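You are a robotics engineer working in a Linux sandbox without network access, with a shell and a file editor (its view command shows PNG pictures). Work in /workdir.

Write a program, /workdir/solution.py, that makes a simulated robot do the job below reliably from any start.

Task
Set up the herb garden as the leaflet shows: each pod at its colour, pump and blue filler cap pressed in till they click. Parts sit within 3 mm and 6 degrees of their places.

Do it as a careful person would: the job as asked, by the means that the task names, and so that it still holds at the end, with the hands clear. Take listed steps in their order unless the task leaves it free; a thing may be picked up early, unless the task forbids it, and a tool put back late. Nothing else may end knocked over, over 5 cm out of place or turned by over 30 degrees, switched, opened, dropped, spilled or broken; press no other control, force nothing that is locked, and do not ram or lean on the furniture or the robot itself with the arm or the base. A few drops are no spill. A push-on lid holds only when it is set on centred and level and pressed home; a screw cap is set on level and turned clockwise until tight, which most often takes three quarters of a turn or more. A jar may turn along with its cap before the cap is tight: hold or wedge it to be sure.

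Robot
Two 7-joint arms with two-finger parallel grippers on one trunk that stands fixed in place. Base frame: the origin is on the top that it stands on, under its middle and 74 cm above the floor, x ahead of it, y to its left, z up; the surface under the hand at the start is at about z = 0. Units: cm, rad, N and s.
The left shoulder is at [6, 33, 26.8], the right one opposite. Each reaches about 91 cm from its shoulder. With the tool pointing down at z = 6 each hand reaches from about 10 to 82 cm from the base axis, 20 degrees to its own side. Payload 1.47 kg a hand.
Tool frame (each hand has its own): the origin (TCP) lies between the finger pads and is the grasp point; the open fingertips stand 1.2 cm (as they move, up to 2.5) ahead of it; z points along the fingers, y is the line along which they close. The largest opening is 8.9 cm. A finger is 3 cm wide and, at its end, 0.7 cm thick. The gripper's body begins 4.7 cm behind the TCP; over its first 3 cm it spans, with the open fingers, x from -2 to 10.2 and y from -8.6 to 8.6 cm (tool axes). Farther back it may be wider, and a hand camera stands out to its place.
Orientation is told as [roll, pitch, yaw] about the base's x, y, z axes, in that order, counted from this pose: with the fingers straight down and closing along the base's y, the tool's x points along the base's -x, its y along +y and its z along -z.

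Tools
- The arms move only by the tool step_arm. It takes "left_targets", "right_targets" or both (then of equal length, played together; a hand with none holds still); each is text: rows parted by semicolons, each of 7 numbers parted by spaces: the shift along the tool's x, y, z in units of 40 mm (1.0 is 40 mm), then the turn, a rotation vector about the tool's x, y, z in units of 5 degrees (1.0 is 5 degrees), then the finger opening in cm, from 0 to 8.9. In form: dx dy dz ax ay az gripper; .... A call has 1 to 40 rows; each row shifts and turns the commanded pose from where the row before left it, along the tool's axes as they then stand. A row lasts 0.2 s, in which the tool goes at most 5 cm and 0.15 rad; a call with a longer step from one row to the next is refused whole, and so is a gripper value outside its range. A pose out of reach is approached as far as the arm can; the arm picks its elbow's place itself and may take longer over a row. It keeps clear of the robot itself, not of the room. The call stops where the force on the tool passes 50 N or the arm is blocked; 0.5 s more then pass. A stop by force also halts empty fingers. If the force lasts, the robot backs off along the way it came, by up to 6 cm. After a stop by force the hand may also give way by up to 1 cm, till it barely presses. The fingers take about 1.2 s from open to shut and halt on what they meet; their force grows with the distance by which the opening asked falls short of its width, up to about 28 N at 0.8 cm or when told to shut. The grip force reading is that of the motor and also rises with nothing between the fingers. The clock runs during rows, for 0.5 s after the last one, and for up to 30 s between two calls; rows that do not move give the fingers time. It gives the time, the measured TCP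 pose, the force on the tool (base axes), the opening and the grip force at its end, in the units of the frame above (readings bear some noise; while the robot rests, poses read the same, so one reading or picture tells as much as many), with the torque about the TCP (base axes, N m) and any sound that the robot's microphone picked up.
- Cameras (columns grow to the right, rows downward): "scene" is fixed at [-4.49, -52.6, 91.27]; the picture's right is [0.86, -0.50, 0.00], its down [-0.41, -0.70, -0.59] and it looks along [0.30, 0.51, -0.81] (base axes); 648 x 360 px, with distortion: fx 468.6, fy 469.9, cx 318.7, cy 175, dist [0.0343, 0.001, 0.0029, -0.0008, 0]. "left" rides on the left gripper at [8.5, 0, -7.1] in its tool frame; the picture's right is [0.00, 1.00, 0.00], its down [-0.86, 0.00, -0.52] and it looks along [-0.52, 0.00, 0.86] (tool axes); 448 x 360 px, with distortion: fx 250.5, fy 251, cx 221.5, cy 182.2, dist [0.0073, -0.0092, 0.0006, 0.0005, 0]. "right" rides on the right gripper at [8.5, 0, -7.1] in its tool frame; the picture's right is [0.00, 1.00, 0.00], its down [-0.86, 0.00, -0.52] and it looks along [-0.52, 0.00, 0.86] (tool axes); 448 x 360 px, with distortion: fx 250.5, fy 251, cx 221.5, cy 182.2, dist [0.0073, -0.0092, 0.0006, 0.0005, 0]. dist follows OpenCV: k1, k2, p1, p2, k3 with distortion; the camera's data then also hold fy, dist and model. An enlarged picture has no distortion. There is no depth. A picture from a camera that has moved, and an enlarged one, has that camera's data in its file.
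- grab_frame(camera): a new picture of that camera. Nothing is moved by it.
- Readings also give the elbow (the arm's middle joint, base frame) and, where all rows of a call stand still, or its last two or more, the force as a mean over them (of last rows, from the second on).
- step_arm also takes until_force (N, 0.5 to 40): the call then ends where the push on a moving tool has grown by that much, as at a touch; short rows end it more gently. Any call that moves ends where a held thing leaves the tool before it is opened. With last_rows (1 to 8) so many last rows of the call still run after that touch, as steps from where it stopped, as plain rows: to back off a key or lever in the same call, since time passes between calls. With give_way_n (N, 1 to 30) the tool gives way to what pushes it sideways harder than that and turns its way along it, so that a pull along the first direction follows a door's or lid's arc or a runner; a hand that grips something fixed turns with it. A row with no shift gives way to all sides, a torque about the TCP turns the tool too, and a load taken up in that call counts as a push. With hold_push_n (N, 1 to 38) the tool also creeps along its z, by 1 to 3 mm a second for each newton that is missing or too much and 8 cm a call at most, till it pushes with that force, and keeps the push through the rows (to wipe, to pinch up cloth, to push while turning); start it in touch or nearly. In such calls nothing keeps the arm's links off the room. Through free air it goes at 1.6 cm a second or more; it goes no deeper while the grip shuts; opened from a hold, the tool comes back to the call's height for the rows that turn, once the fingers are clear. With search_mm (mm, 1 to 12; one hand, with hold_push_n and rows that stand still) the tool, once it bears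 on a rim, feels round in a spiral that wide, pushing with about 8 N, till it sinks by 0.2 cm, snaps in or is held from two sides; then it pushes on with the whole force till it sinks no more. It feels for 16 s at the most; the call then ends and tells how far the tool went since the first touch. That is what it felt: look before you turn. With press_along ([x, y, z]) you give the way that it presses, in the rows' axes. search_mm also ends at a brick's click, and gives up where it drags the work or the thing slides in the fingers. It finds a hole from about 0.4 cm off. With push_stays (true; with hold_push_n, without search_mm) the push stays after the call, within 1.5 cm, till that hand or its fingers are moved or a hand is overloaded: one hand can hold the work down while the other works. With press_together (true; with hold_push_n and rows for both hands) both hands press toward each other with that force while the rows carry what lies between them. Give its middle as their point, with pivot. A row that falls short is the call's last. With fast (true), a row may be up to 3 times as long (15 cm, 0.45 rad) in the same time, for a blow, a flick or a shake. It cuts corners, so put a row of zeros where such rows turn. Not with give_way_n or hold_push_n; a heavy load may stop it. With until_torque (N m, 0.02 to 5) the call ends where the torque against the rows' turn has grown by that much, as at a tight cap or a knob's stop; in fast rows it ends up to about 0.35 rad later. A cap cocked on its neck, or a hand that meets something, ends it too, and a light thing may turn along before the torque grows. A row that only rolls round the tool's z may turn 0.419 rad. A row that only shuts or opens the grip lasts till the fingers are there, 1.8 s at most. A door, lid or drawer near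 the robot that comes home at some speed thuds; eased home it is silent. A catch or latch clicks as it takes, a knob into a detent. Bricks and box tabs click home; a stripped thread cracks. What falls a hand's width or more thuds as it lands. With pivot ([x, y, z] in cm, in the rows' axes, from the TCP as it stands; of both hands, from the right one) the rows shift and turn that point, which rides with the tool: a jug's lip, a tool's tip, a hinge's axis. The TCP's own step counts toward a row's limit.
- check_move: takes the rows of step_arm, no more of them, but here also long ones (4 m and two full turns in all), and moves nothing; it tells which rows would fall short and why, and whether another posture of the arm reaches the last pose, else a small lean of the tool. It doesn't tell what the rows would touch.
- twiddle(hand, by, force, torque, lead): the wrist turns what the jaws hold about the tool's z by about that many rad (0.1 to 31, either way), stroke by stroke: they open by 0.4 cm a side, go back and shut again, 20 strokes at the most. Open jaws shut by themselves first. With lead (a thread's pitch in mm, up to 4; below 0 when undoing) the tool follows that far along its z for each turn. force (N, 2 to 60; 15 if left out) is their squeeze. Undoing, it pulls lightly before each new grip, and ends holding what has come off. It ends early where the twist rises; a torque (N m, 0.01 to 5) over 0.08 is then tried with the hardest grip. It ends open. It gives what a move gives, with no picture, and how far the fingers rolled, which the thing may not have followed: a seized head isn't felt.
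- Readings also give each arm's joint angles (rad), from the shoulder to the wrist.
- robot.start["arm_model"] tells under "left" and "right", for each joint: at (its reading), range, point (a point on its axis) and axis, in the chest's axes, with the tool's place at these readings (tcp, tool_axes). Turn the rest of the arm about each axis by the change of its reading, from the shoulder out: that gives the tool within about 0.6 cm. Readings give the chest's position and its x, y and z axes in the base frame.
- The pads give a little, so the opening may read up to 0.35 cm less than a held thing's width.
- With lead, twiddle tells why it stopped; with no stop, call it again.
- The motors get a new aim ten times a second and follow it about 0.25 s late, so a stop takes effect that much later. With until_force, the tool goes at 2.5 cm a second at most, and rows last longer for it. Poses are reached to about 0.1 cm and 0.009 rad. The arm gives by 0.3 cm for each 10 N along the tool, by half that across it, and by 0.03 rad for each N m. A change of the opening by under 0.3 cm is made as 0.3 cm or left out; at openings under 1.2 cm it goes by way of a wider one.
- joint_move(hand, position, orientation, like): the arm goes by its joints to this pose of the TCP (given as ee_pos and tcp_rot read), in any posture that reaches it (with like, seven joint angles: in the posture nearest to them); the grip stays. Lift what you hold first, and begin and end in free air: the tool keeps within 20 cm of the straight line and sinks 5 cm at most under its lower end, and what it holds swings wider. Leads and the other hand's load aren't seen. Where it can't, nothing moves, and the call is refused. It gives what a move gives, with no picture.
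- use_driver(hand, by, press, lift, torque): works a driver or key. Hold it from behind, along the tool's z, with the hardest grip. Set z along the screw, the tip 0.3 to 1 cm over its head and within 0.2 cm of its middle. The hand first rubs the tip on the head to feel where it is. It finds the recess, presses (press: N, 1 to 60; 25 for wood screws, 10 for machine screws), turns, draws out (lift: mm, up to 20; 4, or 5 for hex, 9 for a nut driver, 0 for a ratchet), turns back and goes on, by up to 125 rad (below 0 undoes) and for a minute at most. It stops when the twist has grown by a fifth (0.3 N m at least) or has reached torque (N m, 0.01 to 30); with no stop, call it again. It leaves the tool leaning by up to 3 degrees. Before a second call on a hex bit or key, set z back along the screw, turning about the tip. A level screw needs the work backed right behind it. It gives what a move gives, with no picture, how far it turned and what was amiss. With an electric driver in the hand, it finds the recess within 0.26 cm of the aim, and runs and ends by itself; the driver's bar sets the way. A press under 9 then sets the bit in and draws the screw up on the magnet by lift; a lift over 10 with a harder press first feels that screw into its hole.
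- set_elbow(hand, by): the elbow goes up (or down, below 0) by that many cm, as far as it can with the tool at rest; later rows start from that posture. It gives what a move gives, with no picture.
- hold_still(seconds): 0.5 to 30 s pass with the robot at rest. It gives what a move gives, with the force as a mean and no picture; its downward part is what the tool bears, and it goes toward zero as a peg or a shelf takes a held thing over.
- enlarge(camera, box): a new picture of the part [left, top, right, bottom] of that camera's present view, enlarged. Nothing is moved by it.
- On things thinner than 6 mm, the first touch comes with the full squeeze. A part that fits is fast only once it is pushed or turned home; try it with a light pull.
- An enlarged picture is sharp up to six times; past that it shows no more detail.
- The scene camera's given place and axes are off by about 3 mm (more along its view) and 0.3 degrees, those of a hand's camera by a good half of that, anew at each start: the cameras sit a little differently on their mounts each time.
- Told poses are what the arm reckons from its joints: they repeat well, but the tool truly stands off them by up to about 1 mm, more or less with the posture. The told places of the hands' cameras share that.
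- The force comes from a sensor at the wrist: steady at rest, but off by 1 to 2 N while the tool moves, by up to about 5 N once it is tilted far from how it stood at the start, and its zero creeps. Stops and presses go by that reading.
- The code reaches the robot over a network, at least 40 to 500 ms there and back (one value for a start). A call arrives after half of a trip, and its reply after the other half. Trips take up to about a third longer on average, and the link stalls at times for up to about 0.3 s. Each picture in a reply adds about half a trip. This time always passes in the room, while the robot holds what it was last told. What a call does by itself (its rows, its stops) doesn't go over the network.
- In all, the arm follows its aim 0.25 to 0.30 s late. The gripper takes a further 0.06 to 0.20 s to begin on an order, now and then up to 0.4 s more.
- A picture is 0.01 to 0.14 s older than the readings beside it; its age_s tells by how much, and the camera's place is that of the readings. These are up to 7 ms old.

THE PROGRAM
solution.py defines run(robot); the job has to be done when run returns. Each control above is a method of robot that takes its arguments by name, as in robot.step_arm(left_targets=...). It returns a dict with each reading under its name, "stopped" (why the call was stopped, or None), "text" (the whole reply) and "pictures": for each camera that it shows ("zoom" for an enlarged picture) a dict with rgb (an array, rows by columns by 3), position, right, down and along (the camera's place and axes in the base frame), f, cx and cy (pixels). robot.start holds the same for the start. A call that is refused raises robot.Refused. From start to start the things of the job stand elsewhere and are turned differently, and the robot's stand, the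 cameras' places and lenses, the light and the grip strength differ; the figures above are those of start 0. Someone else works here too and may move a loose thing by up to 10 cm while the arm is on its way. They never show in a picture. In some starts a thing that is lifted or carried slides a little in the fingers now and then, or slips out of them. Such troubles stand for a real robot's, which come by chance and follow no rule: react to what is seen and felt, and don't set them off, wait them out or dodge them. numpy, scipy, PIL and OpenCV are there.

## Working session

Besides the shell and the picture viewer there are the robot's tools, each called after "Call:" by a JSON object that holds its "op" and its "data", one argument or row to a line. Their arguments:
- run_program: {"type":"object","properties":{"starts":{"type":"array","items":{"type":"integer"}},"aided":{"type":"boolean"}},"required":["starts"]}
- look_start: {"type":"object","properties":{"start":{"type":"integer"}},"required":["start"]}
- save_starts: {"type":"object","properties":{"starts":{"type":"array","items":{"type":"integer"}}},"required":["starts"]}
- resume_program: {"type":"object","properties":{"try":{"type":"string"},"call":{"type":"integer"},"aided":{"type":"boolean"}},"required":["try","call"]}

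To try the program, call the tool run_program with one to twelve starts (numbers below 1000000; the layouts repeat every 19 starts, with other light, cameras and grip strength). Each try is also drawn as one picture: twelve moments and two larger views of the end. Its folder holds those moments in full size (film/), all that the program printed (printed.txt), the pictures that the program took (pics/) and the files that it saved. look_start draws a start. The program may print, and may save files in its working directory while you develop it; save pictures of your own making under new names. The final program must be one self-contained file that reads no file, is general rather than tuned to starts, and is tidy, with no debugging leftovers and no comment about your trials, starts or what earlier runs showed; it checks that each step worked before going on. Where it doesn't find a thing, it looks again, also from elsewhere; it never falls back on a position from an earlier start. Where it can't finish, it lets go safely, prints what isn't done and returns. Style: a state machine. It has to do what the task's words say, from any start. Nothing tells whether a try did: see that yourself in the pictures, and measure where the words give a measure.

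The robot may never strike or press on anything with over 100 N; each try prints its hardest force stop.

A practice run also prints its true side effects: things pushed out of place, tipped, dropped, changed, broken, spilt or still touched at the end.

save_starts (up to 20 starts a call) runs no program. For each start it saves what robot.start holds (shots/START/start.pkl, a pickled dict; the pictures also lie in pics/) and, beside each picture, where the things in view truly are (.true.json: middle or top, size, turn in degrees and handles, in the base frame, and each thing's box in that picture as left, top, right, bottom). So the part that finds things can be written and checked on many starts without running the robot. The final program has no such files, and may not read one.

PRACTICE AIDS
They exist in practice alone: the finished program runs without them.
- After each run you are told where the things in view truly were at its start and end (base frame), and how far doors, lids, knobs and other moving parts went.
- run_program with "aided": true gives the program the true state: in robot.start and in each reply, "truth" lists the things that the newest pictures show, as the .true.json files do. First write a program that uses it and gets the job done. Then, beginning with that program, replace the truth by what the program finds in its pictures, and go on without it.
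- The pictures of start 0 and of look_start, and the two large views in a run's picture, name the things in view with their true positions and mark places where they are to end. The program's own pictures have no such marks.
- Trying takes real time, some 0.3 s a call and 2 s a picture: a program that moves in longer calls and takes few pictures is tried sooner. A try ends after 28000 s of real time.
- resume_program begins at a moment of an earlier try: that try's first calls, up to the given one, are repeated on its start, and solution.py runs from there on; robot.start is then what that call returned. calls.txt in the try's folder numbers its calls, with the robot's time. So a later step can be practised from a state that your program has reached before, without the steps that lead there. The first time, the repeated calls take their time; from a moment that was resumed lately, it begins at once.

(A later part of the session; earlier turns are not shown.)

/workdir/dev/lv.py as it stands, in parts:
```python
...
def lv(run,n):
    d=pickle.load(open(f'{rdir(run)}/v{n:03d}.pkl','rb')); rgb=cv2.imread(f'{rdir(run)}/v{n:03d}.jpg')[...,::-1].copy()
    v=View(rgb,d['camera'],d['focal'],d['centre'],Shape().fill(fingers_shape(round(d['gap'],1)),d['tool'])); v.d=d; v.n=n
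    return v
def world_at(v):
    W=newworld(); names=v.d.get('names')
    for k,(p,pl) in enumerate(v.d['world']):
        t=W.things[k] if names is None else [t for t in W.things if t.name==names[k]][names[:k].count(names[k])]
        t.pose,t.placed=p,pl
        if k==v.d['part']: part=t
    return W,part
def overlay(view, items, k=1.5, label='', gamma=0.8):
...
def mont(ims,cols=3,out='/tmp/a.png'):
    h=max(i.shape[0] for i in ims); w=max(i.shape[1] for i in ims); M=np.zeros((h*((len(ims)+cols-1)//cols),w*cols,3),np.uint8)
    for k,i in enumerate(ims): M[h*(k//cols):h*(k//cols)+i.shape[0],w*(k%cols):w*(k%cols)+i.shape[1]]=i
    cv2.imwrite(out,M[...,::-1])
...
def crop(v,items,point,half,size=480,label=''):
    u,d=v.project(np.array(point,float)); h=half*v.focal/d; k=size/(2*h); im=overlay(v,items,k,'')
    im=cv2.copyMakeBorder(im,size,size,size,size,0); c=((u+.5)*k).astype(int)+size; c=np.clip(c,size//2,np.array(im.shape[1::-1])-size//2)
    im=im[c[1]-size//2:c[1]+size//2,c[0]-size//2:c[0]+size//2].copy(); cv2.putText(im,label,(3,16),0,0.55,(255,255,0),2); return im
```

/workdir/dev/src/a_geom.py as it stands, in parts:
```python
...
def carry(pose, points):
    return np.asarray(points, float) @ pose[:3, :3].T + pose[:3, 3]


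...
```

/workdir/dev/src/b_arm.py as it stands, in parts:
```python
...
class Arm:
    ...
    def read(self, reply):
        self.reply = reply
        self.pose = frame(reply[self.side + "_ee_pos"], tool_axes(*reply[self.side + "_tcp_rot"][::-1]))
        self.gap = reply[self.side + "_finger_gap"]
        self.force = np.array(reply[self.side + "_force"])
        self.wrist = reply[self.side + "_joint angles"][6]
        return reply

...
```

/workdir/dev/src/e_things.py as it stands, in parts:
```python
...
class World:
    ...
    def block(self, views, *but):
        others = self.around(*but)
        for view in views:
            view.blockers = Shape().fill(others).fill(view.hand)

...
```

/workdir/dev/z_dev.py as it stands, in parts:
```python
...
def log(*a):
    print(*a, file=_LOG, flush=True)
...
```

Call:
{"op": "run_program", "data": {
  "starts": [2,23,26,28],
  "aided": true
}}

```text
start 2: the program ran to its end; ended at 1007 s after 631 calls; force stops 0; side effects: none; picture: runs/017_start2/film.png
truly, at the start (base frame, cm): herb garden tank middle [27.5, 6.2, 3.6], turned -172.0 degrees; garden deck middle [46.9, 34.6, 2.7], turned -20.0 degrees; green basil pod middle [35.9, -16.7, 3.1], turned -93.0 degrees; seeded peat cone middle [28.4, -16.2, 3.1], turned -93.0 degrees; sprouting dome middle [18.6, -15.2, 2.3], turned -113.0 degrees; purple thyme pod middle [35.6, -22.3, 3.1], turned -93.0 degrees; seeded peat cone middle [30.7, -20.5, 3.1], turned 18.0 degrees; sprouting dome middle [34.9, -40.2, 2.3], turned -81.0 degrees; yellow chives pod middle [35.3, -27.8, 3.1], turned -93.0 degrees; seeded peat cone middle [25.5, -28.2, 3.1], turned -36.0 degrees; sprouting dome middle [14.7, -39.9, 1.9], turned -41.0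 degrees; red chilli pod middle [35.0, -33.4, 3.1], turned -93.0 degrees; seeded peat cone middle [27.5, -33.0, 3.1], turned -93.0 degrees; sprouting dome middle [20.5, -26.5, 2.3], turned -20.0 degrees; lamp post middle [30.3, 23.5, 8.0], turned -97.0 degrees; grow lamp hood middle [26.6, 32.0, 3.0], turned -97.0 degrees
truly, at the end (base frame, cm): herb garden tank middle [27.4, 6.1, 3.6], turned -172.0 degrees; garden deck middle [27.3, 7.3, 8.2], turned -172.0 degrees; green basil pod middle [35.7, 10.1, 7.0], turned -87.0 degrees; seeded peat cone middle [24.3, 8.6, 7.6], turned -109.0 degrees; sprouting dome middle [24.2, 8.4, 10.0], turned -74.0 degrees; purple thyme pod middle [30.0, 9.4, 7.0], turned 14.0 degrees; seeded peat cone middle [18.6, 7.7, 7.6], turned 29.0 degrees; sprouting dome middle [35.7, 10.1, 10.0], turned -41.0 degrees; yellow chives pod middle [24.3, 8.5, 7.0], turned -14.0 degrees; seeded peat cone middle [35.7, 10.1, 7.6], turned -34.0 degrees; sprouting dome middle [30.1, 9.3, 10.0], turned 42.0 degrees; red chilli pod middle [18.5, 7.7, 7.0], turned -116.0 degrees; seeded peat cone middle [29.9, 9.4, 7.6], turned -93.0 degrees; sprouting dome middle [18.6, 7.7, 10.0], turned -29.0 degrees; lamp post middle [28.1, 1.3, 12.0], turned -172.0 degrees; grow lamp hood middle [27.5, 5.9, 18.0], turned -172.0 degrees
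pump on the tank: it does not go in
dome on the red pod: the right hand did not get through (stopped in row 25 (right hand): the arm was blocked (arm near the robot's body); the commanded pose is now the measured one)
cap on the deck: it does not go in
cap on the deck: it does not go in
cap on the deck: the cap slipped out of the fingers
The herb garden is set up.

start 23: the program ran to its end; ended at 988 s after 586 calls; force stops 0; side effects: none; picture: runs/017_start23/film.png
truly, at the start (base frame, cm): herb garden tank middle [34.6, 1.6, 3.6], turned -91.0 degrees; garden deck middle [38.0, 31.3, 2.8], turned -91.0 degrees; green basil pod middle [37.5, -16.3, 3.1], turned -88.0 degrees; seeded peat cone middle [31.1, -19.2, 3.1], turned 30.0 degrees; sprouting dome middle [17.6, -14.1, 1.9], turned 176.0 degrees; purple thyme pod middle [37.6, -21.9, 3.1], turned -88.0 degrees; seeded peat cone middle [28.4, -23.8, 3.1], turned -170.0 degrees; sprouting dome middle [17.3, -24.7, 1.9], turned 75.0 degrees; yellow chives pod middle [37.8, -27.5, 3.1], turned -88.0 degrees; seeded peat cone middle [30.3, -27.8, 3.1], turned -88.0 degrees; sprouting dome middle [31.8, -38.6, 2.3], turned 176.0 degrees; red chilli pod middle [38.0, -33.1, 3.1], turned -88.0 degrees; seeded peat cone middle [30.5, -33.3, 3.1], turned -88.0 degrees; sprouting dome middle [19.6, -40.7, 2.0], turned 29.0 degrees; lamp post middle [27.4, 23.5, 8.0], turned -91.0 degrees; grow lamp hood middle [22.9, 31.6, 3.0], turned -91.0 degrees
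truly, at the end (base frame, cm): herb garden tank middle [34.8, 1.5, 3.6], turned -90.0 degrees; garden deck middle [33.7, 1.5, 8.2], turned -90.0 degrees; green basil pod middle [32.2, 10.2, 7.0], turned -79.0 degrees; seeded peat cone middle [32.0, -7.1, 7.6], turned 24.0 degrees; sprouting dome middle [32.2, -1.4, 10.0], turned 66.0 degrees; purple thyme pod middle [32.2, 4.3, 7.0], turned -30.0 degrees; sprouting dome middle [32.1, -7.2, 10.0], turned -20.0 degrees; yellow chives pod middle [32.1, -1.4, 7.0], turned -95.0 degrees; seeded peat cone middle [32.2, 4.2, 7.6], turned -86.0 degrees; sprouting dome middle [32.2, 10.1, 10.0], turned 173.0 degrees; red chilli pod middle [32.1, -7.2, 7.0], turned -90.0 degrees; seeded peat cone middle [32.1, -1.4, 7.6], turned -94.0 degrees; sprouting dome middle [32.2, 4.3, 10.0], turned 8.0 degrees; lamp post middle [21.6, -6.3, 1.4], turned 119.0 degrees; grow lamp hood middle [22.9, 31.6, 3.0], turned -91.0 degrees; blue filler cap middle [36.2, -7.1, 8.6], turned 29.0 degrees
pump on the tank: it is no longer where it was
pump on the tank: it is not where it was
cap on the deck: it does not go in
cap on the deck: the right hand did not get through (stopped in row 12 (right hand): the force on the tool changed by as much as was asked; the commanded pose now lies on the row's line, as far along as the tool got)
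post on the tank: it does not go in
post on the tank: it does not go in
post on the tank: it does not go in
post on the tank: it is no longer where it was
post on the tank: it is no longer where it was
post on the tank: it is no longer where it was
post on the tank: it is no longer where it was
post on the tank: it is not where it was
post on the tank: it is no longer where it was
Not done: post on the tank; hood on the post

start 26: the program ran to its end; ended at 1100 s after 627 calls; force stops 0; side effects: none; picture: runs/017_start26/film.png
truly, at the start (base frame, cm): herb garden tank middle [37.8, -5.2, 3.6], turned 82.0 degrees; garden deck middle [46.7, 24.2, 2.8], turned -95.0 degrees; green basil pod middle [40.2, -24.4, 3.1], turned -95.0 degrees; seeded peat cone middle [34.5, -25.8, 3.1], turned -144.0 degrees; sprouting dome middle [24.8, -18.6, 1.9], turned 161.0 degrees; purple thyme pod middle [39.7, -30.0, 3.1], turned -95.0 degrees; seeded peat cone middle [32.3, -29.4, 3.1], turned -95.0 degrees; sprouting dome middle [24.8, -28.8, 2.3], turned -95.0 degrees; yellow chives pod middle [39.3, -35.6, 3.1], turned -95.0 degrees; seeded peat cone middle [31.8, -35.0, 3.1], turned -95.0 degrees; sprouting dome middle [25.7, -37.6, 2.3], turned -162.0 degrees; red chilli pod middle [38.8, -41.2, 3.1], turned -95.0 degrees; seeded peat cone middle [31.3, -40.6, 3.1], turned -95.0 degrees; sprouting dome middle [35.4, -46.4, 2.3], turned 89.0 degrees; lamp post middle [35.6, 17.2, 8.0], turned -95.0 degrees; grow lamp hood middle [31.7, 25.5, 3.0], turned -95.0 degrees
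truly, at the end (base frame, cm): herb garden tank middle [37.8, -5.2, 3.6], turned 82.0 degrees; garden deck middle [38.9, -5.3, 8.2], turned 82.0 degrees; green basil pod middle [39.2, -14.1, 7.0], turned -90.0 degrees; seeded peat cone middle [41.6, 3.2, 7.6], turned -35.0 degrees; sprouting dome middle [39.2, -14.1, 10.0], turned 156.0 degrees; purple thyme pod middle [40.1, -8.4, 7.0], turned -64.0 degrees; seeded peat cone middle [40.0, -8.4, 7.6], turned -93.0 degrees; sprouting dome middle [40.8, -2.6, 10.0], turned 0.0 degrees; yellow chives pod middle [40.9, -2.6, 7.0], turned -122.0 degrees; seeded peat cone middle [40.9, -2.7, 7.6], turned -66.0 degrees; sprouting dome middle [41.6, 3.1, 10.0], turned -115.0 degrees; red chilli pod middle [41.7, 3.1, 7.0], turned -90.0 degrees; seeded peat cone middle [39.2, -14.2, 7.6], turned -92.0 degrees; sprouting dome middle [40.0, -8.4, 10.0], turned 114.0 degrees; lamp post middle [19.7, -7.2, 1.4], turned 5.0 degrees; grow lamp hood middle [31.7, 25.5, 3.0], turned -95.0 degrees
cone on the purple pod: the fingers missed the cone
cone on the purple pod: it is not where it was
cone on the purple pod: neither hand can get at it
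cone on the red pod: the cone slipped out of the fingers
post on the tank: it does not go in
post on the tank: it does not go in
post on the tank: it does not go in
post on the tank: it is no longer where it was
post on the tank: it is no longer where it was
post on the tank: it is no longer where it was
post on the tank: it is no longer where it was
post on the tank: it is no longer where it was
post on the tank: it is no longer where it was
Not done: post on the tank; hood on the post

start 28: the program ran to its end; ended at 815 s after 485 calls; force stops 0; side effects: none; picture: runs/017_start28/film.png
truly, at the start (base frame, cm): herb garden tank middle [35.0, 8.4, 3.6], turned 7.0 degrees; garden deck middle [37.9, 38.9, 2.8], turned -82.0 degrees; green basil pod middle [40.3, -6.8, 3.1], turned -84.0 degrees; seeded peat cone middle [30.4, -8.0, 3.1], turned -74.0 degrees; sprouting dome middle [24.8, -6.1, 2.3], turned -99.0 degrees; purple thyme pod middle [41.0, -12.3, 3.1], turned -84.0 degrees; seeded peat cone middle [35.3, -7.2, 3.1], turned -120.0 degrees; sprouting dome middle [26.1, -14.0, 2.3], turned -84.0 degrees; yellow chives pod middle [41.6, -17.9, 3.1], turned -84.0 degrees; seeded peat cone middle [34.1, -18.8, 3.1], turned -84.0 degrees; sprouting dome middle [26.7, -19.6, 2.3], turned -84.0 degrees; red chilli pod middle [42.2, -23.5, 3.1], turned -84.0 degrees; seeded peat cone middle [34.8, -24.3, 3.1], turned -84.0 degrees; sprouting dome middle [23.6, -31.9, 2.0], turned 72.0 degrees; lamp post middle [28.6, 29.4, 8.0], turned -82.0 degrees; grow lamp hood middle [22.9, 36.7, 3.0], turned -82.0 degrees
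truly, at the end (base frame, cm): herb garden tank middle [35.0, 8.5, 3.6], turned 7.0 degrees; garden deck middle [35.1, 7.3, 8.2], turned 7.0 degrees; green basil pod middle [26.6, 4.7, 7.0], turned -79.0 degrees; seeded peat cone middle [38.2, 6.1, 7.6], turned -66.0 degrees; sprouting dome middle [32.5, 5.4, 10.0], turned -179.0 degrees; purple thyme pod middle [32.4, 5.4, 7.0], turned -123.0 degrees; seeded peat cone middle [44.1, 6.9, 7.6], turned -112.0 degrees; sprouting dome middle [44.0, 6.8, 10.0], turned -84.0 degrees; yellow chives pod middle [38.2, 6.1, 7.0], turned -31.0 degrees; seeded peat cone middle [32.5, 5.4, 7.6], turned -99.0 degrees; sprouting dome middle [38.2, 6.1, 10.0], turned -168.0 degrees; red chilli pod middle [44.0, 6.9, 7.0], turned -135.0 degrees; seeded peat cone middle [26.6, 4.7, 7.6], turned -19.0 degrees; sprouting dome middle [26.6, 4.7, 10.0], turned 70.0 degrees; lamp post middle [34.3, 13.3, 12.0], turned 7.0 degrees; grow lamp hood middle [34.8, 8.7, 18.0], turned 7.0 degrees
dome on the purple pod: the right hand did not get through (stopped in row 15 (right hand): the force on the tool changed by as much as was asked; the commanded pose now lies on the row's line, as far along as the tool got)
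dome on the purple pod: neither hand can get at it
The herb garden is set up.
```

```bash
cd /workdir/runs; cat > /workdir/dev/tr.sh <<'EOF'
#!/bin/bash
# tr.sh run "step regex" : log of the matching steps
awk -v pat="$2" '/^[A-Z_]+ \[/{on=($0 ~ pat)} on' /workdir/runs/$1/log.txt | grep -v "check: " | grep -v '^     ' | sed 's/ yaw [-0-9.]* tilt 0//g; s/  real [0-9]*//; s/\[[a-z ]* on the [a-z ]*\] //; s/'"'"'//g; s/the [a-z]* tool went since the first touch/went/; s/  */ /g' | cut -c1-170
EOF
chmod +x /workdir/dev/tr.sh; grep END 017*/log.txt; /workdir/dev/tr.sh 017_start26 "post on" | head -75
```

```text
017_start2/log.txt:END real 2405 calls 631
017_start23/log.txt:END real 2548 calls 586
017_start26/log.txt:END real 2674 calls 627
017_start28/log.txt:END real 1976 calls 485
INSPECT left call 526
 search v105 post 0.77
 part [35.27 17.6 0.5 ] y-93.8 t3.0 TRUE d[-0.12 0.08 -0.31]
APPROACH left call 529
 confirm v106 post True merit 0.44 [ 0.33 -0.49 0.13] [-2.6 -1.6 -1.7] TRUE d[ 0.01 -0.09 -0.17]
 part [35.62 17.07 0.75] y-95.7 t0.0 TRUE d[ 0.02 -0.13 -0.05]
 grip to_seat True pitch 0 lean 0 twist -1.18 open 3.4 [0. 0. 1.35]
PICK left call 532
 gap 1.8 F before [-0.6 0.2 -0.1] after [-0.2 0.5 -0.9]
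AIM left call 536
 follow v107 deck True merit 0.42 [-0.09 -0.05 0. ] [0. 0. 0.5]
 in hand v108 True merit 0.31 [ 0.06 0.08 -0.04] [-0.6 0.5 0.4]
 tank [38.96 -5.45 -0. ] y82.6 t0.1 TRUE d[-0.03 -0.09 -0. ] | part TRUE d[-0.24 -1.62 -0.02]
ALIGN left call 542
 in hand v109 True merit 0.42 [ 1.36 0.05 -0.03] [-0.7 6.1 -1.1]
 adjust v109 tank rate 0.31 [0.06 0.06 0. ] [ 0. 0. -0.] TRUE d[ 0.03 -0.03 -0. ]
 tank [39.03 -5.38 -0. ] y82.6 t0.1 TRUE d[ 0.03 -0.03 -0. ] | part TRUE d[ 0.01 -0.69 -0.07] yaw -97.0 tilt 1
INSERT left call 545
 #549 t924 {until_force: 5.0} [32.88 -4.4 18.26] F[-0.2 0.4 0.8] gap 1.8 STOP | touch {}
 #550 t942 {hold_push_n: 10, search_mm: 6.0} [32.54 -3.97 18.21] F[-0.2 -2.6 9.9] gap 1.8 | {went: [-0.33, 0.47, -0.06]}
 #551 t944 {hold_push_n: 2} [32.52 -3.6 18.25] F[0. 0. 0.6] gap 1.8 | 
 !! TROUBLE Trouble it does not go in
RECOVER left call 551
 #552 t946 {} [32.53 -3.57 22.19] F[-0.3 0.1 -0.7] gap 1.8 | 
AIM left call 552
 #554 t948 {} [33.02 -2.94 24.29] F[-0.3 0.1 -0.7] gap 1.8 | 
 follow v110 deck True merit 0.41 [-0.07 -0.12 0. ] [0. 0. 0.]
 in hand v111 True merit 0.18 [-0.46 -0.22 -0.1 ] [ 1.5 -2.2 -0.7]
 tank [38.95 -5.5 -0. ] y82.6 t0.1 TRUE d[-0.04 -0.14 -0. ] | part TRUE d[-0.3 -2.32 -0.02] yaw -98.0 tilt 7
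ALIGN left call 558
 in hand v112 True merit 0.41 [0.63 0.01 0.68] [0.3 6. 1.5]
 adjust v112 tank rate 0.49 [0.1 0.11 0. ] [ 0. 0. -0.] TRUE d[ 0.06 -0.03 -0. ]
 tank [39.05 -5.39 -0. ] y82.6 t0.1 TRUE d[ 0.06 -0.03 -0. ] | part TRUE d[-0.04 -0.39 -0.74] yaw -99.0 tilt 5
INSERT left call 562
 #565 t958 {until_force: 5.0} [32.86 -5.11 18.08] F[0. 0.2 0.4] gap 1.8 STOP | touch {}
 #566 t975 {hold_push_n: 10, search_mm: 6.0} [33.16 -4.74 18.09] F[-2.9 -0.5 9.4] gap 1.8 | {went: [0.33, 0.43, 0.04]}
 #567 t977 {hold_push_n: 2} [33.3 -4.58 18.12] F[-1.6 -0.1 2.5] gap 1.8 | 
 !! TROUBLE Trouble it does not go in
RECOVER left call 567
 #568 t979 {} [33.28 -4.52 22.05] F[-0.5 -0.1 -0.9] gap 1.8 | 
AIM left call 568
 #570 t981 {} [33.06 -3.63 24.96] F[-0.2 0.1 -0.6] gap 1.8 | 
 follow v113 deck True merit 0.38 [-0.12 -0.14 0. ] [ 0. 0. -0.1]
 in hand v114 False merit 0.15 [0. 0. 0.] [0. 0. 0.]
 tank [38.93 -5.53 -0. ] y82.5 t0.1 TRUE d[-0.07 -0.17 -0. ] | part TRUE d[-0.33 -1.83 -0.71] yaw -97.0 tilt 9
ALIGN left call 574
 in hand v115 True merit 0.35 [-0.3 -0.11 -0.08] [ 1. -0.5 0.2]
 adjust v115 tank rate 0.71 [0.09 0.13 0. ] [ 0. 0. -0.] TRUE d[ 0.02 -0.04 -0. ]
 tank [39.02 -5.4 -0. ] y82.5 t0.1 TRUE d[ 0.02 -0.04 -0. ] | part TRUE d[ 0.01 -0.04 -0.65] yaw -97.0 tilt 9
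INSERT left call 576
 #580 t990 {until_force: 5.0} [32.92 -5.32 17.99] F[0. 0.4 0.6] gap 1.8 STOP | touch {}
 #581 t1007 {hold_push_n: 10, search_mm: 6.0} [33.35 -4.94 18. ] F[-3.2 -0.8 7.9] gap 1.8 | {went: [0.48, 0.41, 0.03]}
 #582 t1010 {hold_push_n: 2} [33.41 -4.85 18.04] F[-3.3 -0.3 0.8] gap 1.8 | 
 !! TROUBLE Trouble it does not go in
RECOVER left call 582
 #583 t1011 {} [33.51 -4.81 22.01] F[-0.2 0.2 -0.7] gap 1.8 | 
SET_ASIDE left call 583
 #585 t1015 {} [20.07 -0.68 16.59] F[-0.1 0.3 -0.8] gap 1.8 | 
 in hand v116 True merit 0.19 [-0.18 0.11 -0.09] [-0.8 -0.8 0.8]
 let go: errors [13.63 -5.19 0. ] F [-0.4 0.1 -0.3]
INSPECT right call 590
 search v117 post 0.43
 part [19.88 -5.35 -0.51] y95.5 t10.9 TRUE d[0.08 3.2 5.16] yaw 5.0 tilt 90
APPROACH right call 593
 confirm v118 post False merit 0.08 [0. 0. 0.] [0. 0. 0.] TRUE d[0.08 3.2 5.16] yaw 5.0 tilt 90
 !! TROUBLE Trouble it is no longer where it was
RECOVER right call 596
INSPECT right call 596
 search v119 post 0.32
 part [19.89 -7.39 -0.78] y-83.5 t0.0 TRUE d[ 0.19 -0.19 5.02] yaw 5.0 tilt 90
APPROACH right call 599
 confirm v120 post False merit 0.02 [0. 0. 0.] [0. 0. 0.] TRUE d[ 0.19 -0.19 5.02] yaw 5.0 tilt 90
 !! TROUBLE Trouble it is no longer where it was
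RECOVER right call 602
INSPECT right call 602
```

```bash
cd /workdir/dev; cat > /tmp/v1.py <<'EOF'
exec(open('/workdir/dev/lv.py').read())
ims=[]
for run,n in (('017_start26',108),('017_start26',109),('015_start3',98)):
    v=lv(run,n); W,p=world_at(v); W.block([v],p)
    ims.append(overlay(v,[(p.shape,p.pose)],560/v.size[0],str(n)))
for run,n in (('017_start26',108),('017_start26',109),('015_start3',98)):
    v=lv(run,n); W,p=world_at(v); W.block([v],p)
    ims.append(crop(v,[],carry(p.pose,[0,0,1]),2.5,450))
mont(ims,3)
EOF
python /tmp/v1.py; ./tr.sh 017_start23 "post on" | head -40
```

```text
INSPECT left call 455
 search v94 post 0.58
 part [26.97 23.11 1.36] y-91.5 t2.4 TRUE d[-0.18 -0.22 0.55]
APPROACH left call 458
 confirm v95 post True merit 0.42 [ 0.43 0.2 -0.52] [ 1.4 -2. -0.1] TRUE d[-0.01 -0.19 0.04]
 part [27.38 23.38 0.71] y-91.6 t0.0 TRUE d[-0.02 -0.12 -0.09]
 grip to_seat True pitch 0 lean 0 twist -1.18 open 3.4 [0. 0. 1.35]
PICK left call 461
 gap 1.79 F before [1.1 0.6 1. ] after [1.1 0.5 0. ]
AIM left call 465
 follow v96 deck True merit 0.35 [ 0.13 -0.16 0. ] [0. 0. 0.]
 in hand v97 False merit 0.15 [0. 0. 0.] [0. 0. 0.]
 tank [33.67 1.37 0. ] y-90.3 t0.0 TRUE d[ 0.07 -0.13 0. ] | part TRUE d[ 0.15 -1.72 0.02]
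ALIGN left call 471
 in hand v98 True merit 0.29 [ 1.47 0.05 -0.06] [-0.8 7.2 -1. ]
 adjust v98 tank rate 0.09 [0. 0. 0.] [0. 0. 0.] TRUE d[ 0.07 -0.13 0. ]
 tank [33.67 1.37 0. ] y-90.3 t0.0 TRUE d[ 0.07 -0.13 0. ] | part TRUE d[ 0.06 -0.73 -0.15]
INSERT left call 473
 #476 t763 {until_force: 5.0} [39.81 1.29 18.07] F[0.9 0.3 1.2] gap 1.79 STOP | touch {}
 #477 t780 {hold_push_n: 10, search_mm: 6.0} [39.77 1.84 18.1 ] F[-1.3 -2.4 9.6] gap 1.79 | {went: [-0.08, 0.59, 0.03]}
 #478 t783 {hold_push_n: 2} [39.75 2.21 18.15] F[0.4 0. 1.1] gap 1.79 | 
 !! TROUBLE Trouble it does not go in
RECOVER left call 478
 #479 t784 {} [39.75 2.2 22.09] F[ 0.8 0.4 -0.3] gap 1.79 | 
AIM left call 479
 #481 t786 {} [39.82 2.9 24.34] F[ 0.9 0. -0.1] gap 1.79 | 
 follow v99 deck True merit 0.40 [-0.02 -0.02 0. ] [ 0. 0. -0.2]
 in hand v100 True merit 0.19 [-0.42 -0.03 0.02] [ 0.2 -1.5 0.1]
 tank [33.65 1.35 0. ] y-90.5 t0.0 TRUE d[ 0.05 -0.16 0. ] | part TRUE d[-0.07 -2.19 -0.24] yaw -91.0 tilt 7
ALIGN left call 485
 in hand v101 True merit 0.39 [0.59 0.06 0.27] [-0.3 4.7 -0.2]
 adjust v101 tank rate 0.77 [-0.05 0.05 0. ] [-0. -0. -0.] TRUE d[-0. -0.11 0. ]
 tank [33.6 1.4 0. ] y-90.5 t0.0 TRUE d[-0. -0.11 0. ] | part TRUE d[ 0.05 -0.42 -0.48] yaw -92.0 tilt 5
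INSERT left call 489
 #493 t797 {until_force: 5.0} [39.69 0.83 17.98] F[0.8 0.4 0.8] gap 1.79 STOP | touch {}
 #494 t814 {hold_push_n: 10, search_mm: 6.0} [40.17 1.15 17.95] F[-2.7 2.2 8.5] gap 1.79 | {went: [0.47, 0.36, -0.02]}
 #495 t816 {hold_push_n: 2} [40.04 1.17 17.98] F[-2.1 0.7 1.3] gap 1.79 | 
 !! TROUBLE Trouble it does not go in
RECOVER left call 495
 #496 t818 {} [40.2 1.19 22.03] F[ 1.7 -0.1 -0.4] gap 1.79 | 
```

View /tmp/a.png

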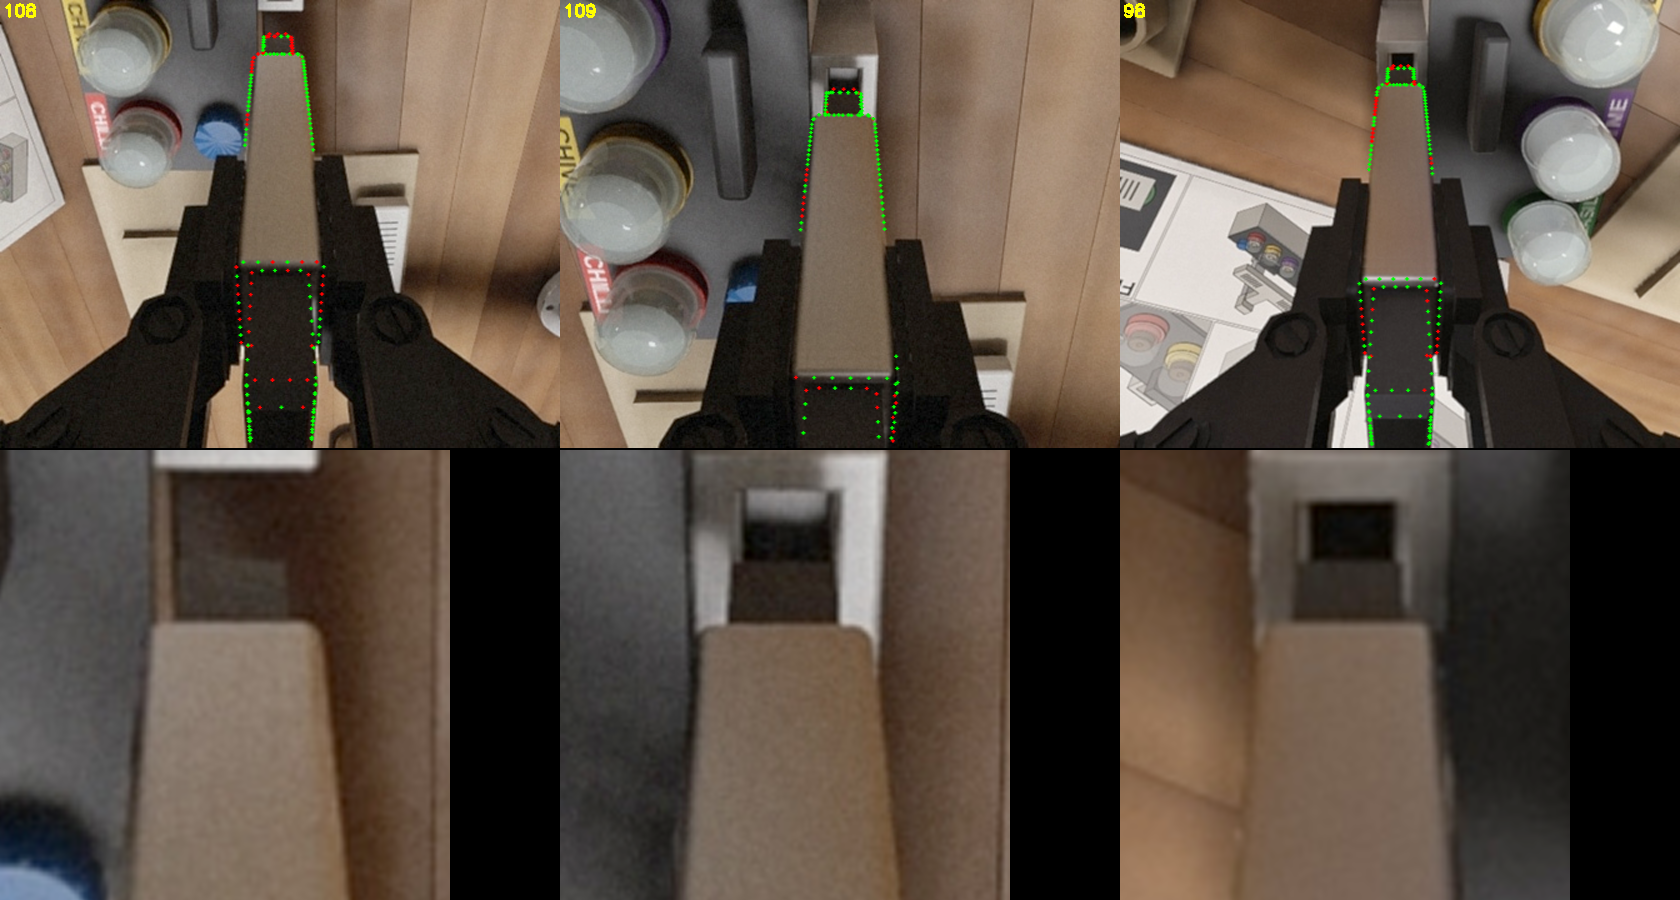

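```bash
cd /workdir/dev; ./tr.sh 017_start2 "pump on" | tail -n +21| head -80; echo; ./tr.sh 017_start2 "cap on" 
```

```text
 search v3 dome 0.63
 search v3 dome 0.51
 search v3 dome 0.43
 search v3 dome 0.39
 cpu 26
INSPECT left call 19
 search v4 pump 0.83
 part [27.56 49.52 1.72] y-10.5 t87.0 
APPROACH left call 23
 confirm v5 pump True merit 0.65 [-0.08 -0.16 -0.16] [-4.7 3.9 -0.1] 
 part [27.5 49.39 1.62] y-11.3 t81.6 
 grip to_seat False pitch 90 lean 10 twist 0.56 open 5.6 [0. 0. 1.85]
PICK left call 28
 gap 4.06 F before [-0.1 0.1 -0.1] after [ 0.3 -0.2 -0.8]
SET_ASIDE left call 33
 in hand v6 True merit 0.41 [0.01 0.01 0.09] [ 1.8 -1.7 0.1]
 #37 t77 {until_force: 5.0} [45.89 51.96 3.39] F[-0.1 0.3 0.7] gap 4.06 STOP | touch {}
 let go: errors [50.09 -1.77 1.66] F [-0.1 0.3 0.7]
INSPECT left call 39
 search v7 pump 0.92
 part [46.96 54.44 1.52] y-21.2 t95.5 
APPROACH left call 42
 confirm v8 pump True merit 0.65 [-0.08 -0.05 0.07] [-3.3 2.2 -0.1] 
 part [46.9 54.42 1.55] y-23.3 t92.4 
 grip to_seat False pitch 45 lean 47 twist 1.13 open 5.6 [-0.7 -0. 2.15]
PICK left call 45
 gap 4.06 F before [-2.1 0.3 0.1] after [-2. 0.6 -0.7]
SET_ASIDE left call 50
 in hand v9 False merit 0.13 [0. 0. 0.] [0. 0. 0.]
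 #54 t105 {until_force: 5.0} [46.79 53.83 3.81] F[ 0.8 -0.7 0.3] gap 4.06 STOP | touch {}
 let go: errors [49.96 -0.57 0.52] F [ 0.8 -0.7 0.3]
INSPECT left call 56
 search v10 pump 1.08
 part [45.97 51.91 0.22] y-20.9 t0.0 
APPROACH left call 59
 confirm v11 pump True merit 0.63 [ 0.01 0.04 -0.06] [-0. 0. 0.1] 
 part [45.97 51.91 0.11] y-20.9 t0.0 
 grip to_seat True pitch 0 lean 0 twist 0.76 open 5.6 [0. 0. 1.85]
PICK left call 62
 gap 4.02 F before [-0.3 -0.1 -0.2] after [-0.1 0.2 -0.8]
AIM left call 67
 follow v12 tank True merit 0.41 [ 0.12 -0.07 0. ] [-0. 0. 0.]
 in hand v13 True merit 0.46 [-0.05 -0.01 0. ] [ 0.1 -0.4 -0.1]
 tank [27.33 7.24 -0. ] y-171.7 t0.1 TRUE d[ 0. -0.15 0. ] | part 
ALIGN left call 73
 in hand v14 True merit 0.44 [0.19 0.02 0.19] [0.1 0.8 0.1]
 adjust v14 tank rate 0.81 [ 0.01 -0. 0. ] [ 0. 0. -0.] TRUE d[ 0.01 -0.15 0. ]
 tank [27.34 7.23 -0. ] y-171.7 t0.1 TRUE d[ 0.01 -0.15 0. ] | part 
INSERT left call 76
 #78 t142 {until_force: 5.0} [27.63 5.56 5.66] F[0.1 0.4 0.8] gap 4.02 STOP | touch {}
 #79 t150 {hold_push_n: 10, search_mm: 4.0} [27.5 5.41 5.67] F[0. 0.9 0.6] gap 4.02 STOP | it sank and bears again, or is held from two sides; the comm {went: [-0.17, -0.
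 #80 t152 {hold_push_n: 2} [27.52 5.39 5.66] F[-0.5 1.6 2.9] gap 4.02 | 
 !! TROUBLE Trouble it does not go in
RECOVER left call 80
 #81 t154 {} [27.54 5.43 9.55] F[-0.2 0. -1. ] gap 4.02 | 
SET_ASIDE left call 81
 #83 t157 {} [22.04 -3.88 9.74] F[ 0. 0.6 -0.8] gap 4.02 | 
 in hand v15 True merit 0.60 [-0.14 -0.02 0.07] [ 0.1 -0.7 0. ]
 #85 t161 {until_force: 5.0} [21.98 -4.04 4.87] F[-0.1 0.7 0.9] gap 4.02 STOP | touch {}
 let go: errors [11.08 -0.56 0. ] F [-0.1 0.7 0.9]
INSPECT right call 88
 search v16 pump 1.06
 part [21.89 -3.96 0.22] y-171.9 t0.0 
APPROACH right call 91
 confirm v17 pump True merit 0.76 [-0.01 -0.03 -0.13] [-0. -0. 0.1] 
 part [21.88 -3.96 0.15] y-171.7 t0.0 
 grip to_seat True pitch 0 lean 0 twist 0.64 open 5.6 [0. 0. 1.85]
PICK right call 94
 gap 4.02 F before [ 0. -0.3 -0.1] after [ 0.1 -0.5 -0.7]
AIM right call 98
 follow v18 tank True merit 0.55 [-0.15 0.19 0. ] [ 0. -0. 0.]
 in hand v19 True merit 0.49 [-0.04 -0. 0.04] [ 0.2 -0.5 0.1]
 tank [27.18 7.43 -0. ] y-171.7 t0.1 TRUE d[-0.14 0.14 0. ] | part 
ALIGN right call 104
 in hand v20 True merit 0.28 [ 0.02 -0. 0. ] [0. 0.2 0.1]
 adjust v20 tank rate 0.85 [-0.03 -0.24 0. ] [0. 0. 0.] TRUE d[-0.17 -0.1 0. ]
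 tank [27.15 7.18 -0. ] y-171.7 t0.1 TRUE d[-0.17 -0.1 0. ] | part 
INSERT right call 108
 #112 t204 {until_force: 5.0} [27.44 5.36 6.16] F[ 0.1 -0.1 0.1] gap 4.02 STOP | touch {}
 #113 t208 {hold_push_n: 10, search_mm: 4.0} [27.47 5.55 5.38] F[-0.2 -0.7 1.4] gap 4.02 STOP | it sank and bears again, or is held from two sides; the comm {went: [-0.01

INSPECT right call 439
 #441 t726 {} [ 26. -41.55 11.74] F[ 0.6 -0.9 0.5] gap 8.89 | {stops so far: 1}
 search v88 cap 0.94
 part [ 26.99 -37.94 0.6 ] y113.7 t41.3 
APPROACH right call 442
 #444 t732 {} [ 31.66 -36.76 10.33] F[-1. -1.2 -0.7] gap 3.31 | {stops so far: 1}
 confirm v89 cap True merit 0.57 [-0.1 0.12 0.88] [ 2.7 16.8 -0.3] 
 part [ 26.84 -37.88 1.43] y112.1 t56.9 
 grip to_seat True pitch 15 lean 42 twist 0.28 open 4.4 [0.35 0. 2.51]
PICK right call 445
 #446 t734 {} [ 34.03 -36.72 9.32] F[-0.9 -0.9 -1.1] gap 4.45 | {stops so far: 1}
 #447 t737 {until_force: 5.0} [ 29.35 -37.47 4.39] F[-1. -0.6 -0.7] gap 4.45 | {stops so far: 1}
 #448 t738 {} [ 29.43 -37.49 4.25] F[-1.1 -0.9 -1.1] gap 4.45 | {stops so far: 1}
 #449 t740 {} [ 29.43 -37.49 4.25] F[-0.9 -0.9 -1.1] gap 2.77 | {stops so far: 1}
 #450 t741 {} [ 29.41 -37.47 7.22] F[-0.9 -1. -1.1] gap 2.77 | {stops so far: 1}
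 gap 2.77 F before [-1. -1.2 -0.7] after [-0.9 -1. -1.1]
AIM right call 450
 #452 t746 {} [19.17 1.08 16.42] F[ 0.4 -0.7 -0.1] gap 2.77 | {stops so far: 1}
 follow v90 deck True merit 0.77 [-0.02 0. 0. ] [ 0. 0. -0.1]
 in hand v91 True merit 0.30 [-0.06 -0. -0.01] [-0.4 -2.8 -0.2]
 #456 t748 {} [19.13 2.4 16.47] F[ 0.5 -1.1 -0.2] gap 2.77 | {stops so far: 1}
 tank [27.29 7.38 -0. ] y-171.7 t0.1 TRUE d[-0.04 0.1 0. ] | part 
ALIGN right call 456
 #457 t750 {until_force: 5.0} [19.08 2.39 13.05] F[ 0.3 -0.7 -0.2] gap 2.77 | {stops so far: 1}
 #458 t751 {} [19.14 2.44 13.08] F[ 0. -1.3 0.1] gap 2.77 | {stops so far: 1}
 #459 t752 {} [19.12 2.42 13.08] F[ 0.1 -0.5 -0.3] gap 2.77 | {stops so far: 1}
 in hand v92 True merit 0.32 [-0. -0. 0.01] [-0.2 -0.2 -0.1]
 adjust v92 deck rate 0.93 [-0.03 0.05 0. ] [0. 0. 0.] TRUE d[-0.07 0.15 0. ]
 tank [27.26 7.43 -0. ] y-171.7 t0.1 TRUE d[-0.07 0.15 0. ] | part 
INSERT right call 460
 #461 t753 {until_force: 5.0} [19.08 2.4 12.04] F[ 0.3 -0.8 0.1] gap 2.77 | {stops so far: 1}
 #462 t754 {until_force: 5.0} [19.07 2.43 11.4 ] F[-0.1 -1.3 0.5] gap 2.77 STOP | touch {stops so far: 1}
 #463 t764 {hold_push_n: 10, search_mm: 4.0} [18.82 1.81 11.43] F[ 0.3 -1.2 1.4] gap 2.77 STOP | it sank and bears again, or is held from two sides; the comm {went: [-0.2
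 #464 t766 {hold_push_n: 2} [18.89 1.93 11.34] F[0.3 0.4 2.6] gap 2.77 | {stops so far: 1}
 !! TROUBLE Trouble it does not go in
RECOVER right call 464
 #465 t768 {} [18.93 1.86 15.25] F[ 0.1 -1. -0.3] gap 2.77 | {stops so far: 1}
AIM right call 465
 #467 t770 {} [19.06 1.01 16.16] F[ 0.3 -0.8 -0.2] gap 2.77 | {stops so far: 1}
 follow v93 deck True merit 0.53 [-0.11 -0.18 0. ] [ 0. 0. -0.]
 in hand v94 True merit 0.26 [-0.06 0. -0.02] [ 0.1 -11.3 0.1]
 tank [27.15 7.26 -0. ] y-171.7 t0.1 TRUE d[-0.07 -0.03 0. ] | part 
SET_ASIDE right call 469
 #471 t774 {} [34.01 -7.73 8.35] F[ 0.5 -1.3 -0.2] gap 2.77 | {stops so far: 1}
 in hand v95 True merit 0.27 [-0.07 -0. -0.05] [-0.4 -2.8 -0.3]
 #473 t778 {until_force: 5.0} [34.11 -7.8 3.62] F[ 0.2 -1.5 1.4] gap 2.77 STOP | touch {stops so far: 1}
 let go: errors [17.78 -6.73 0.01] F [ 0.2 -1.5 1.4]
 #474 t779 {} [34.12 -7.81 3.62] F[ 0.6 -0.9 0.4] gap 4.37 | {stops so far: 1}
 #475 t781 {} [ 34.16 -11.52 9.5 ] F[ 0.6 -0.7 -0.2] gap 4.37 | {stops so far: 1}
INSPECT right call 475
 #477 t784 {} [34.3 -9.71 11.26] F[ 0.4 -1.1 0.1] gap 8.89 | {stops so far: 1}
 search v96 cap 0.49
 part [34.36 -6.13 1.06] y-166.9 t23.4 
APPROACH right call 478
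 #480 t788 {} [ 34.14 -10.18 10.57] F[ 0.2 -0.5 -0.4] gap 4.37 | {stops so far: 1}
 confirm v97 cap True merit 0.42 [ 0. 0.12 -0.18] [ 2.9 8.2 -3.6] 
 part [34.34 -6.05 0.95] y-165.8 t27.4 
 grip to_seat True pitch 0 lean 27 twist 0.83 open 4.4 [0. 0. 2.06]
PICK right call 481
 #482 t790 {} [ 35.17 -10.82 10.14] F[ 1. -0.9 -0.1] gap 4.41 | {stops so far: 1}
 #483 t793 {until_force: 5.0} [34.54 -7.64 3.98] F[ 0.3 -0.5 -0.2] gap 4.37 | {stops so far: 1}
 #484 t794 {} [34.56 -7.57 3.97] F[ 0.3 -0.7 -0.2] gap 4.37 | {stops so far: 1}
 #485 t795 {} [34.56 -7.57 3.97] F[ 0.3 -0.8 -0.3] gap 2.73 | {stops so far: 1}
 #486 t797 {} [34.55 -7.63 6.99] F[ 0.6 -0.9 -0.1] gap 2.73 | {stops so far: 1}
 gap 2.73 F before [ 0.2 -0.5 -0.4] after [ 0.6 -0.9 -0.1]
AIM right call 486
 #488 t800 {} [19.09 1.92 16.45] F[ 0.1 -0.5 -0.5] gap 2.73 | {stops so far: 1}
 follow v98 deck True merit 0.81 [0.01 0.02 0. ] [0. 0. 0.1]
 in hand v99 True merit 0.54 [ 0.75 -0.06 0.12] [-0.3 27.4 -0.1]
 tank [27.17 7.27 -0. ] y-171.6 t0.1 TRUE d[-0.06 -0.01 0. ] | part 
SET_ASIDE right call 490
 #492 t805 {} [34.91 -5.36 8.47] F[-0.7 -0.5 -1. ] gap 2.73 | {stops so far: 1}
 in hand v100 True merit 0.36 [ 0.02 -0.07 0.03] [ 0.7 2.1 -0.5]
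 #494 t809 {until_force: 5.0} [35.02 -5.46 3.9 ] F[-1.6 -0.6 -0.2] gap 2.73 STOP | touch {stops so far: 1}
 let go: errors [17.8 -6.57 0. ] F [-1.6 -0.6 -0.2]
 #495 t810 {} [35.02 -5.46 3.89] F[-1.2 -0.6 -0.9] gap 4.41 | {stops so far: 1}
 #496 t812 {} [37.71 -3.38 9.98] F[-1.1 -0.5 -1.3] gap 4.41 | {stops so far: 1}
INSPECT right call 496
 #498 t816 {} [31.61 -8.73 11.35] F[ 1.1 -0.4 -0.3] gap 8.89 | {stops so far: 1}
 search v101 cap 0.82
 part [33.78 -6.49 0.86] y161.2 t0.0 
APPROACH right call 499
 #501 t822 {} [33.73 -6.53 11.32] F[ 0.1 -0.5 -0.4] gap 4.41 | {stops so far: 1}
 confirm v102 cap True merit 0.61 [-0.45 -0.09 -0.47] [ 2.8 23.8 6.1] 
 part [33.31 -6.49 0.21] y161.2 t22.1 
 grip to_seat True pitch 0 lean 22 twist -1.01 open 4.4 [0. 0. 2.06]
PICK right call 502
 #503 t824 {} [37.21 -7.09 9.78] F[-0.4 -0.9 -1.6] gap 4.41 | {stops so far: 1}
 #504 t827 {until_force: 5.0} [34.67 -6.68 3.31] F[-0.5 -0.7 -0.9] gap 4.41 | {stops so far: 1}
 #505 t828 {} [34.49 -6.73 3.39] F[-0.5 -0.6 -1. ] gap 4.41 | {stops so far: 1}
 #506 t829 {} [34.57 -6.65 3.38] F[-0.6 -0.5 -1.2] gap 4.41 | {stops so far: 1}
 #507 t830 {} [34.58 -6.65 3.37] F[-0.8 -0.5 -1.2] gap 2.81 | {stops so far: 1}
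 #508 t832 {} [34.6 -6.63 6.36] F[-0.4 -0.7 -1.1] gap 2.81 | {stops so far: 1}
 gap 2.81 F before [ 0.1 -0.5 -0.4] after [-0.4 -0.7 -1.1]
AIM right call 508
 #510 t837 {} [19. 1.7 16.44] F[ 0.2 -0.3 -0.5] gap 2.81 | {stops so far: 1}
 follow v103 deck True merit 0.79 [ 0.01 -0.01 0. ] [ 0. 0. -0.]
 in hand v104 True merit 0.41 [-0.13 0.05 0.04] [ 1. 3.9 -0. ]
 #514 t838 {} [18.82 3.77 16.39] F[-0.3 -0.4 -0.6] gap 2.81 | {stops so far: 1}
 tank [27.18 7.26 -0. ] y-171.7 t0.1 TRUE d[-0.05 -0.03 0. ] | part 
ALIGN right call 514
 #515 t840 {until_force: 5.0} [18.86 3.64 12.85] F[-0.4 -0.6 -0.2] gap 2.81 | {stops so far: 1}
 #516 t841 {} [18.84 3.7 12.83] F[ 0. -0.6 -0.6] gap 2.81 | {stops so far: 1}
 in hand v105 True merit 0.41 [-0.07 0. 0.05] [ 0.9 -2.1 -0. ]
 adjust v105 deck rate 0.62 [-0.04 0. 0. ] [ 0. 0. -0.] TRUE d[-0.09 -0.02 0. ]
 tank [27.14 7.26 -0. ] y-171.7 t0.1 TRUE d[-0.09 -0.02 0. ] | part 
INSERT right call 517
 #518 t843 {until_force: 5.0} [18.82 3.66 11.81] F[-0.1 -0.4 -0.7] gap 2.81 | {stops so far: 1}
 #519 t844 {} [18.73 3.57 11.72] F[-0.1 -0.6 -0.7] gap 2.81 | {stops so far: 1}
 #520 t844 {} [18.72 3.61 11.81] F[ 0.1 -0.6 -0.6] gap 2.81 | {stops so far: 1}
 #521 t846 {until_force: 5.0} [18.63 3.64 10.98] F[-0.2 -0.4 -0.6] gap 2.81 STOP | touch {stops so far: 1}
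 #522 t854 {hold_push_n: 10, search_mm: 4.0} [19.01 3.58 10.84] F[-0.5 -1.3 0.6] gap 2.81 STOP | it sank and bears again, or is held from two sides; the comm {went: [0.3,
 #523 t856 {hold_push_n: 2} [18.99 3.59 10.83] F[-1. -1.4 2. ] gap 2.81 | {stops so far: 1}
 !! TROUBLE Trouble it does not go in
RECOVER right call 523
 #524 t858 {} [19.02 3.62 14.71] F[-0.1 -0.2 -0.9] gap 2.81 | {stops so far: 1}
AIM right call 524
 #526 t860 {} [18.82 2.09 16.55] F[-0.4 -0.1 -0.5] gap 2.81 | {stops so far: 1}
 follow v106 deck True merit 0.84 [0.1 0.13 0. ] [ 0. 0. -0.2]
 in hand v107 True merit 0.40 [ 0.04 -0. 0.06] [ 0.3 5.2 -0.1]
 #530 t861 {} [18.87 4.07 16.49] F[-0.4 -0.1 -0.6] gap 2.81 | {stops so far: 1}
 tank [27.24 7.39 -0. ] y-171.9 t0.1 TRUE d[0.01 0.1 0. ] | part 
ALIGN right call 530
 #531 t863 {until_force: 5.0} [18.75 4.06 12.96] F[-0.5 -0.1 -0.7] gap 2.81 | {stops so far: 1}
 in hand v108 True merit 0.50 [ 0.33 -0. 0.87] [-1.1 -1.9 0.2]
 adjust v108 deck rate 0.77 [-0.02 0.01 0. ] [ 0. 0. -0.] TRUE d[-0. 0.11 0. ]
 tank [27.23 7.4 -0. ] y-171.9 t0.1 TRUE d[-0. 0.11 0. ] | part 
INSERT right call 532
 #533 t864 {until_force: 5.0} [18.89 3.78 12.8 ] F[-0.2 0.1 -0.4] gap 2.81 | {stops so far: 1}
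 #534 t865 {} [18.9 3.68 12.71] F[-0.3 -0.3 -0.8] gap 2.81 | {stops so far: 1}
 #535 t866 {} [18.73 3.67 12.7 ] F[-0.4 -0.1 -0.7] gap 2.77 | {stops so far: 1}
 #536 t868 {until_force: 5.0} [18.86 3.69 10.95] F[-0.4 -0.3 -0.5] gap 2.77 | {stops so far: 1}
 #537 t870 {hold_push_n: 16} [18.96 3.97 10.62] F[-1.9 -3.8 15.5] gap 1.99 | {stops so far: 1}
 !! TROUBLE Slipped the cap slipped out of the fingers
RECOVER right call 537
 #538 t872 {} [18.98 3.95 10.62] F[-0.2 -0.4 -0.6] gap 2.61 | {stops so far: 1}
 #539 t874 {} [18.75 4.32 16.86] F[-0.5 -0.4 -0.5] gap 2.61 | {stops so far: 1}
SURVEY right call 539
 #541 t876 {} [19.3 0.16 37.69] F[ 0.9 -0.8 -0.3] gap 8.89 | {stops so far: 1}
 search v109 cap 0.22
 #547 t881 {} [ 31.42 -25.42 37.59] F[-0.3 -0.6 -0.9] gap 8.89 | {stops so far: 1}
 #552 t886 {} [ 23.97 -51.93 33.06] F[ 0.1 -0.4 -0.6] gap 8.89 | {stops so far: 1}
 #554 t892 {} [36.18 35.65 37.8 ] F[ 0.6 -0.2 -0.9] gap 8.85 | {stops so far: 1}
 #560 t897 {} [39.55 3.87 37.82] F[ 0. -0.3 -0.9] gap 8.85 | {stops so far: 1}
 search v112 cap 0.49
INSPECT left call 564
 #566 t902 {} [21.57 5.91 18.78] F[ 0.7 -0.7 -1. ] gap 8.85 | {stops so far: 1}
 adjust v113 deck rate 0.88 [ 0.05 -0.22 -0. ] [0. 0. 0.] TRUE d[ 0.05 -0.11 0. ]
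 seated v113 merit 0.43 
 seats? [ 0.15 -0. 0. ]
 part [19.05 3.27 7.02] y-171.8 t0.0 
PRESS left call 567
 #569 t904 {} [21.58 5.91 18.77] F[ 0.6 -0.5 -0.9] gap 1.29 | {stops so far: 1}
 #570 t907 {} [19.03 3.29 18.42] F[-0.4 0.1 -0.5] gap 1.29 | {stops so far: 1}
 #571 t910 {until_force: 5.0} [19.03 3.2 12.44] F[-0.3 -0.2 -0.2] gap 1.29 | {stops so far: 1}
 #572 t911 {} [19.12 3.26 12.46] F[-1.1 -0.4 0.3] gap 1.29 | {stops so far: 1}
 #573 t912 {until_force: 5.0} [19.07 3.22 12.42] F[-0.5 -0.6 0.5] gap 1.29 STOP | touch {stops so far: 1}
 #574 t915 {hold_push_n: 38} [18.99 2.98 11.97] F[-10.3 9.3 37.4] gap 1.52 | {stops so far: 1}
 #575 t916 {hold_push_n: 2} [19.07 3.24 12.2 ] F[-1.5 -1.5 2.5] gap 1.36 STOP | the held thing left the tool; the commanded pose is now the {stops so far: 1}
 #576 t918 {} [19.06 3.34 18.32] F[-0.1 0.1 -0.7] gap 1.33 | {stops so far: 1}
CHECK left call 576
 adjust v114 deck rate 0.89 [0.06 0.02 0. ] [ 0. 0. -0.] TRUE d[ 0.11 -0.09 0. ]
 seated v114 merit 0.69 
```

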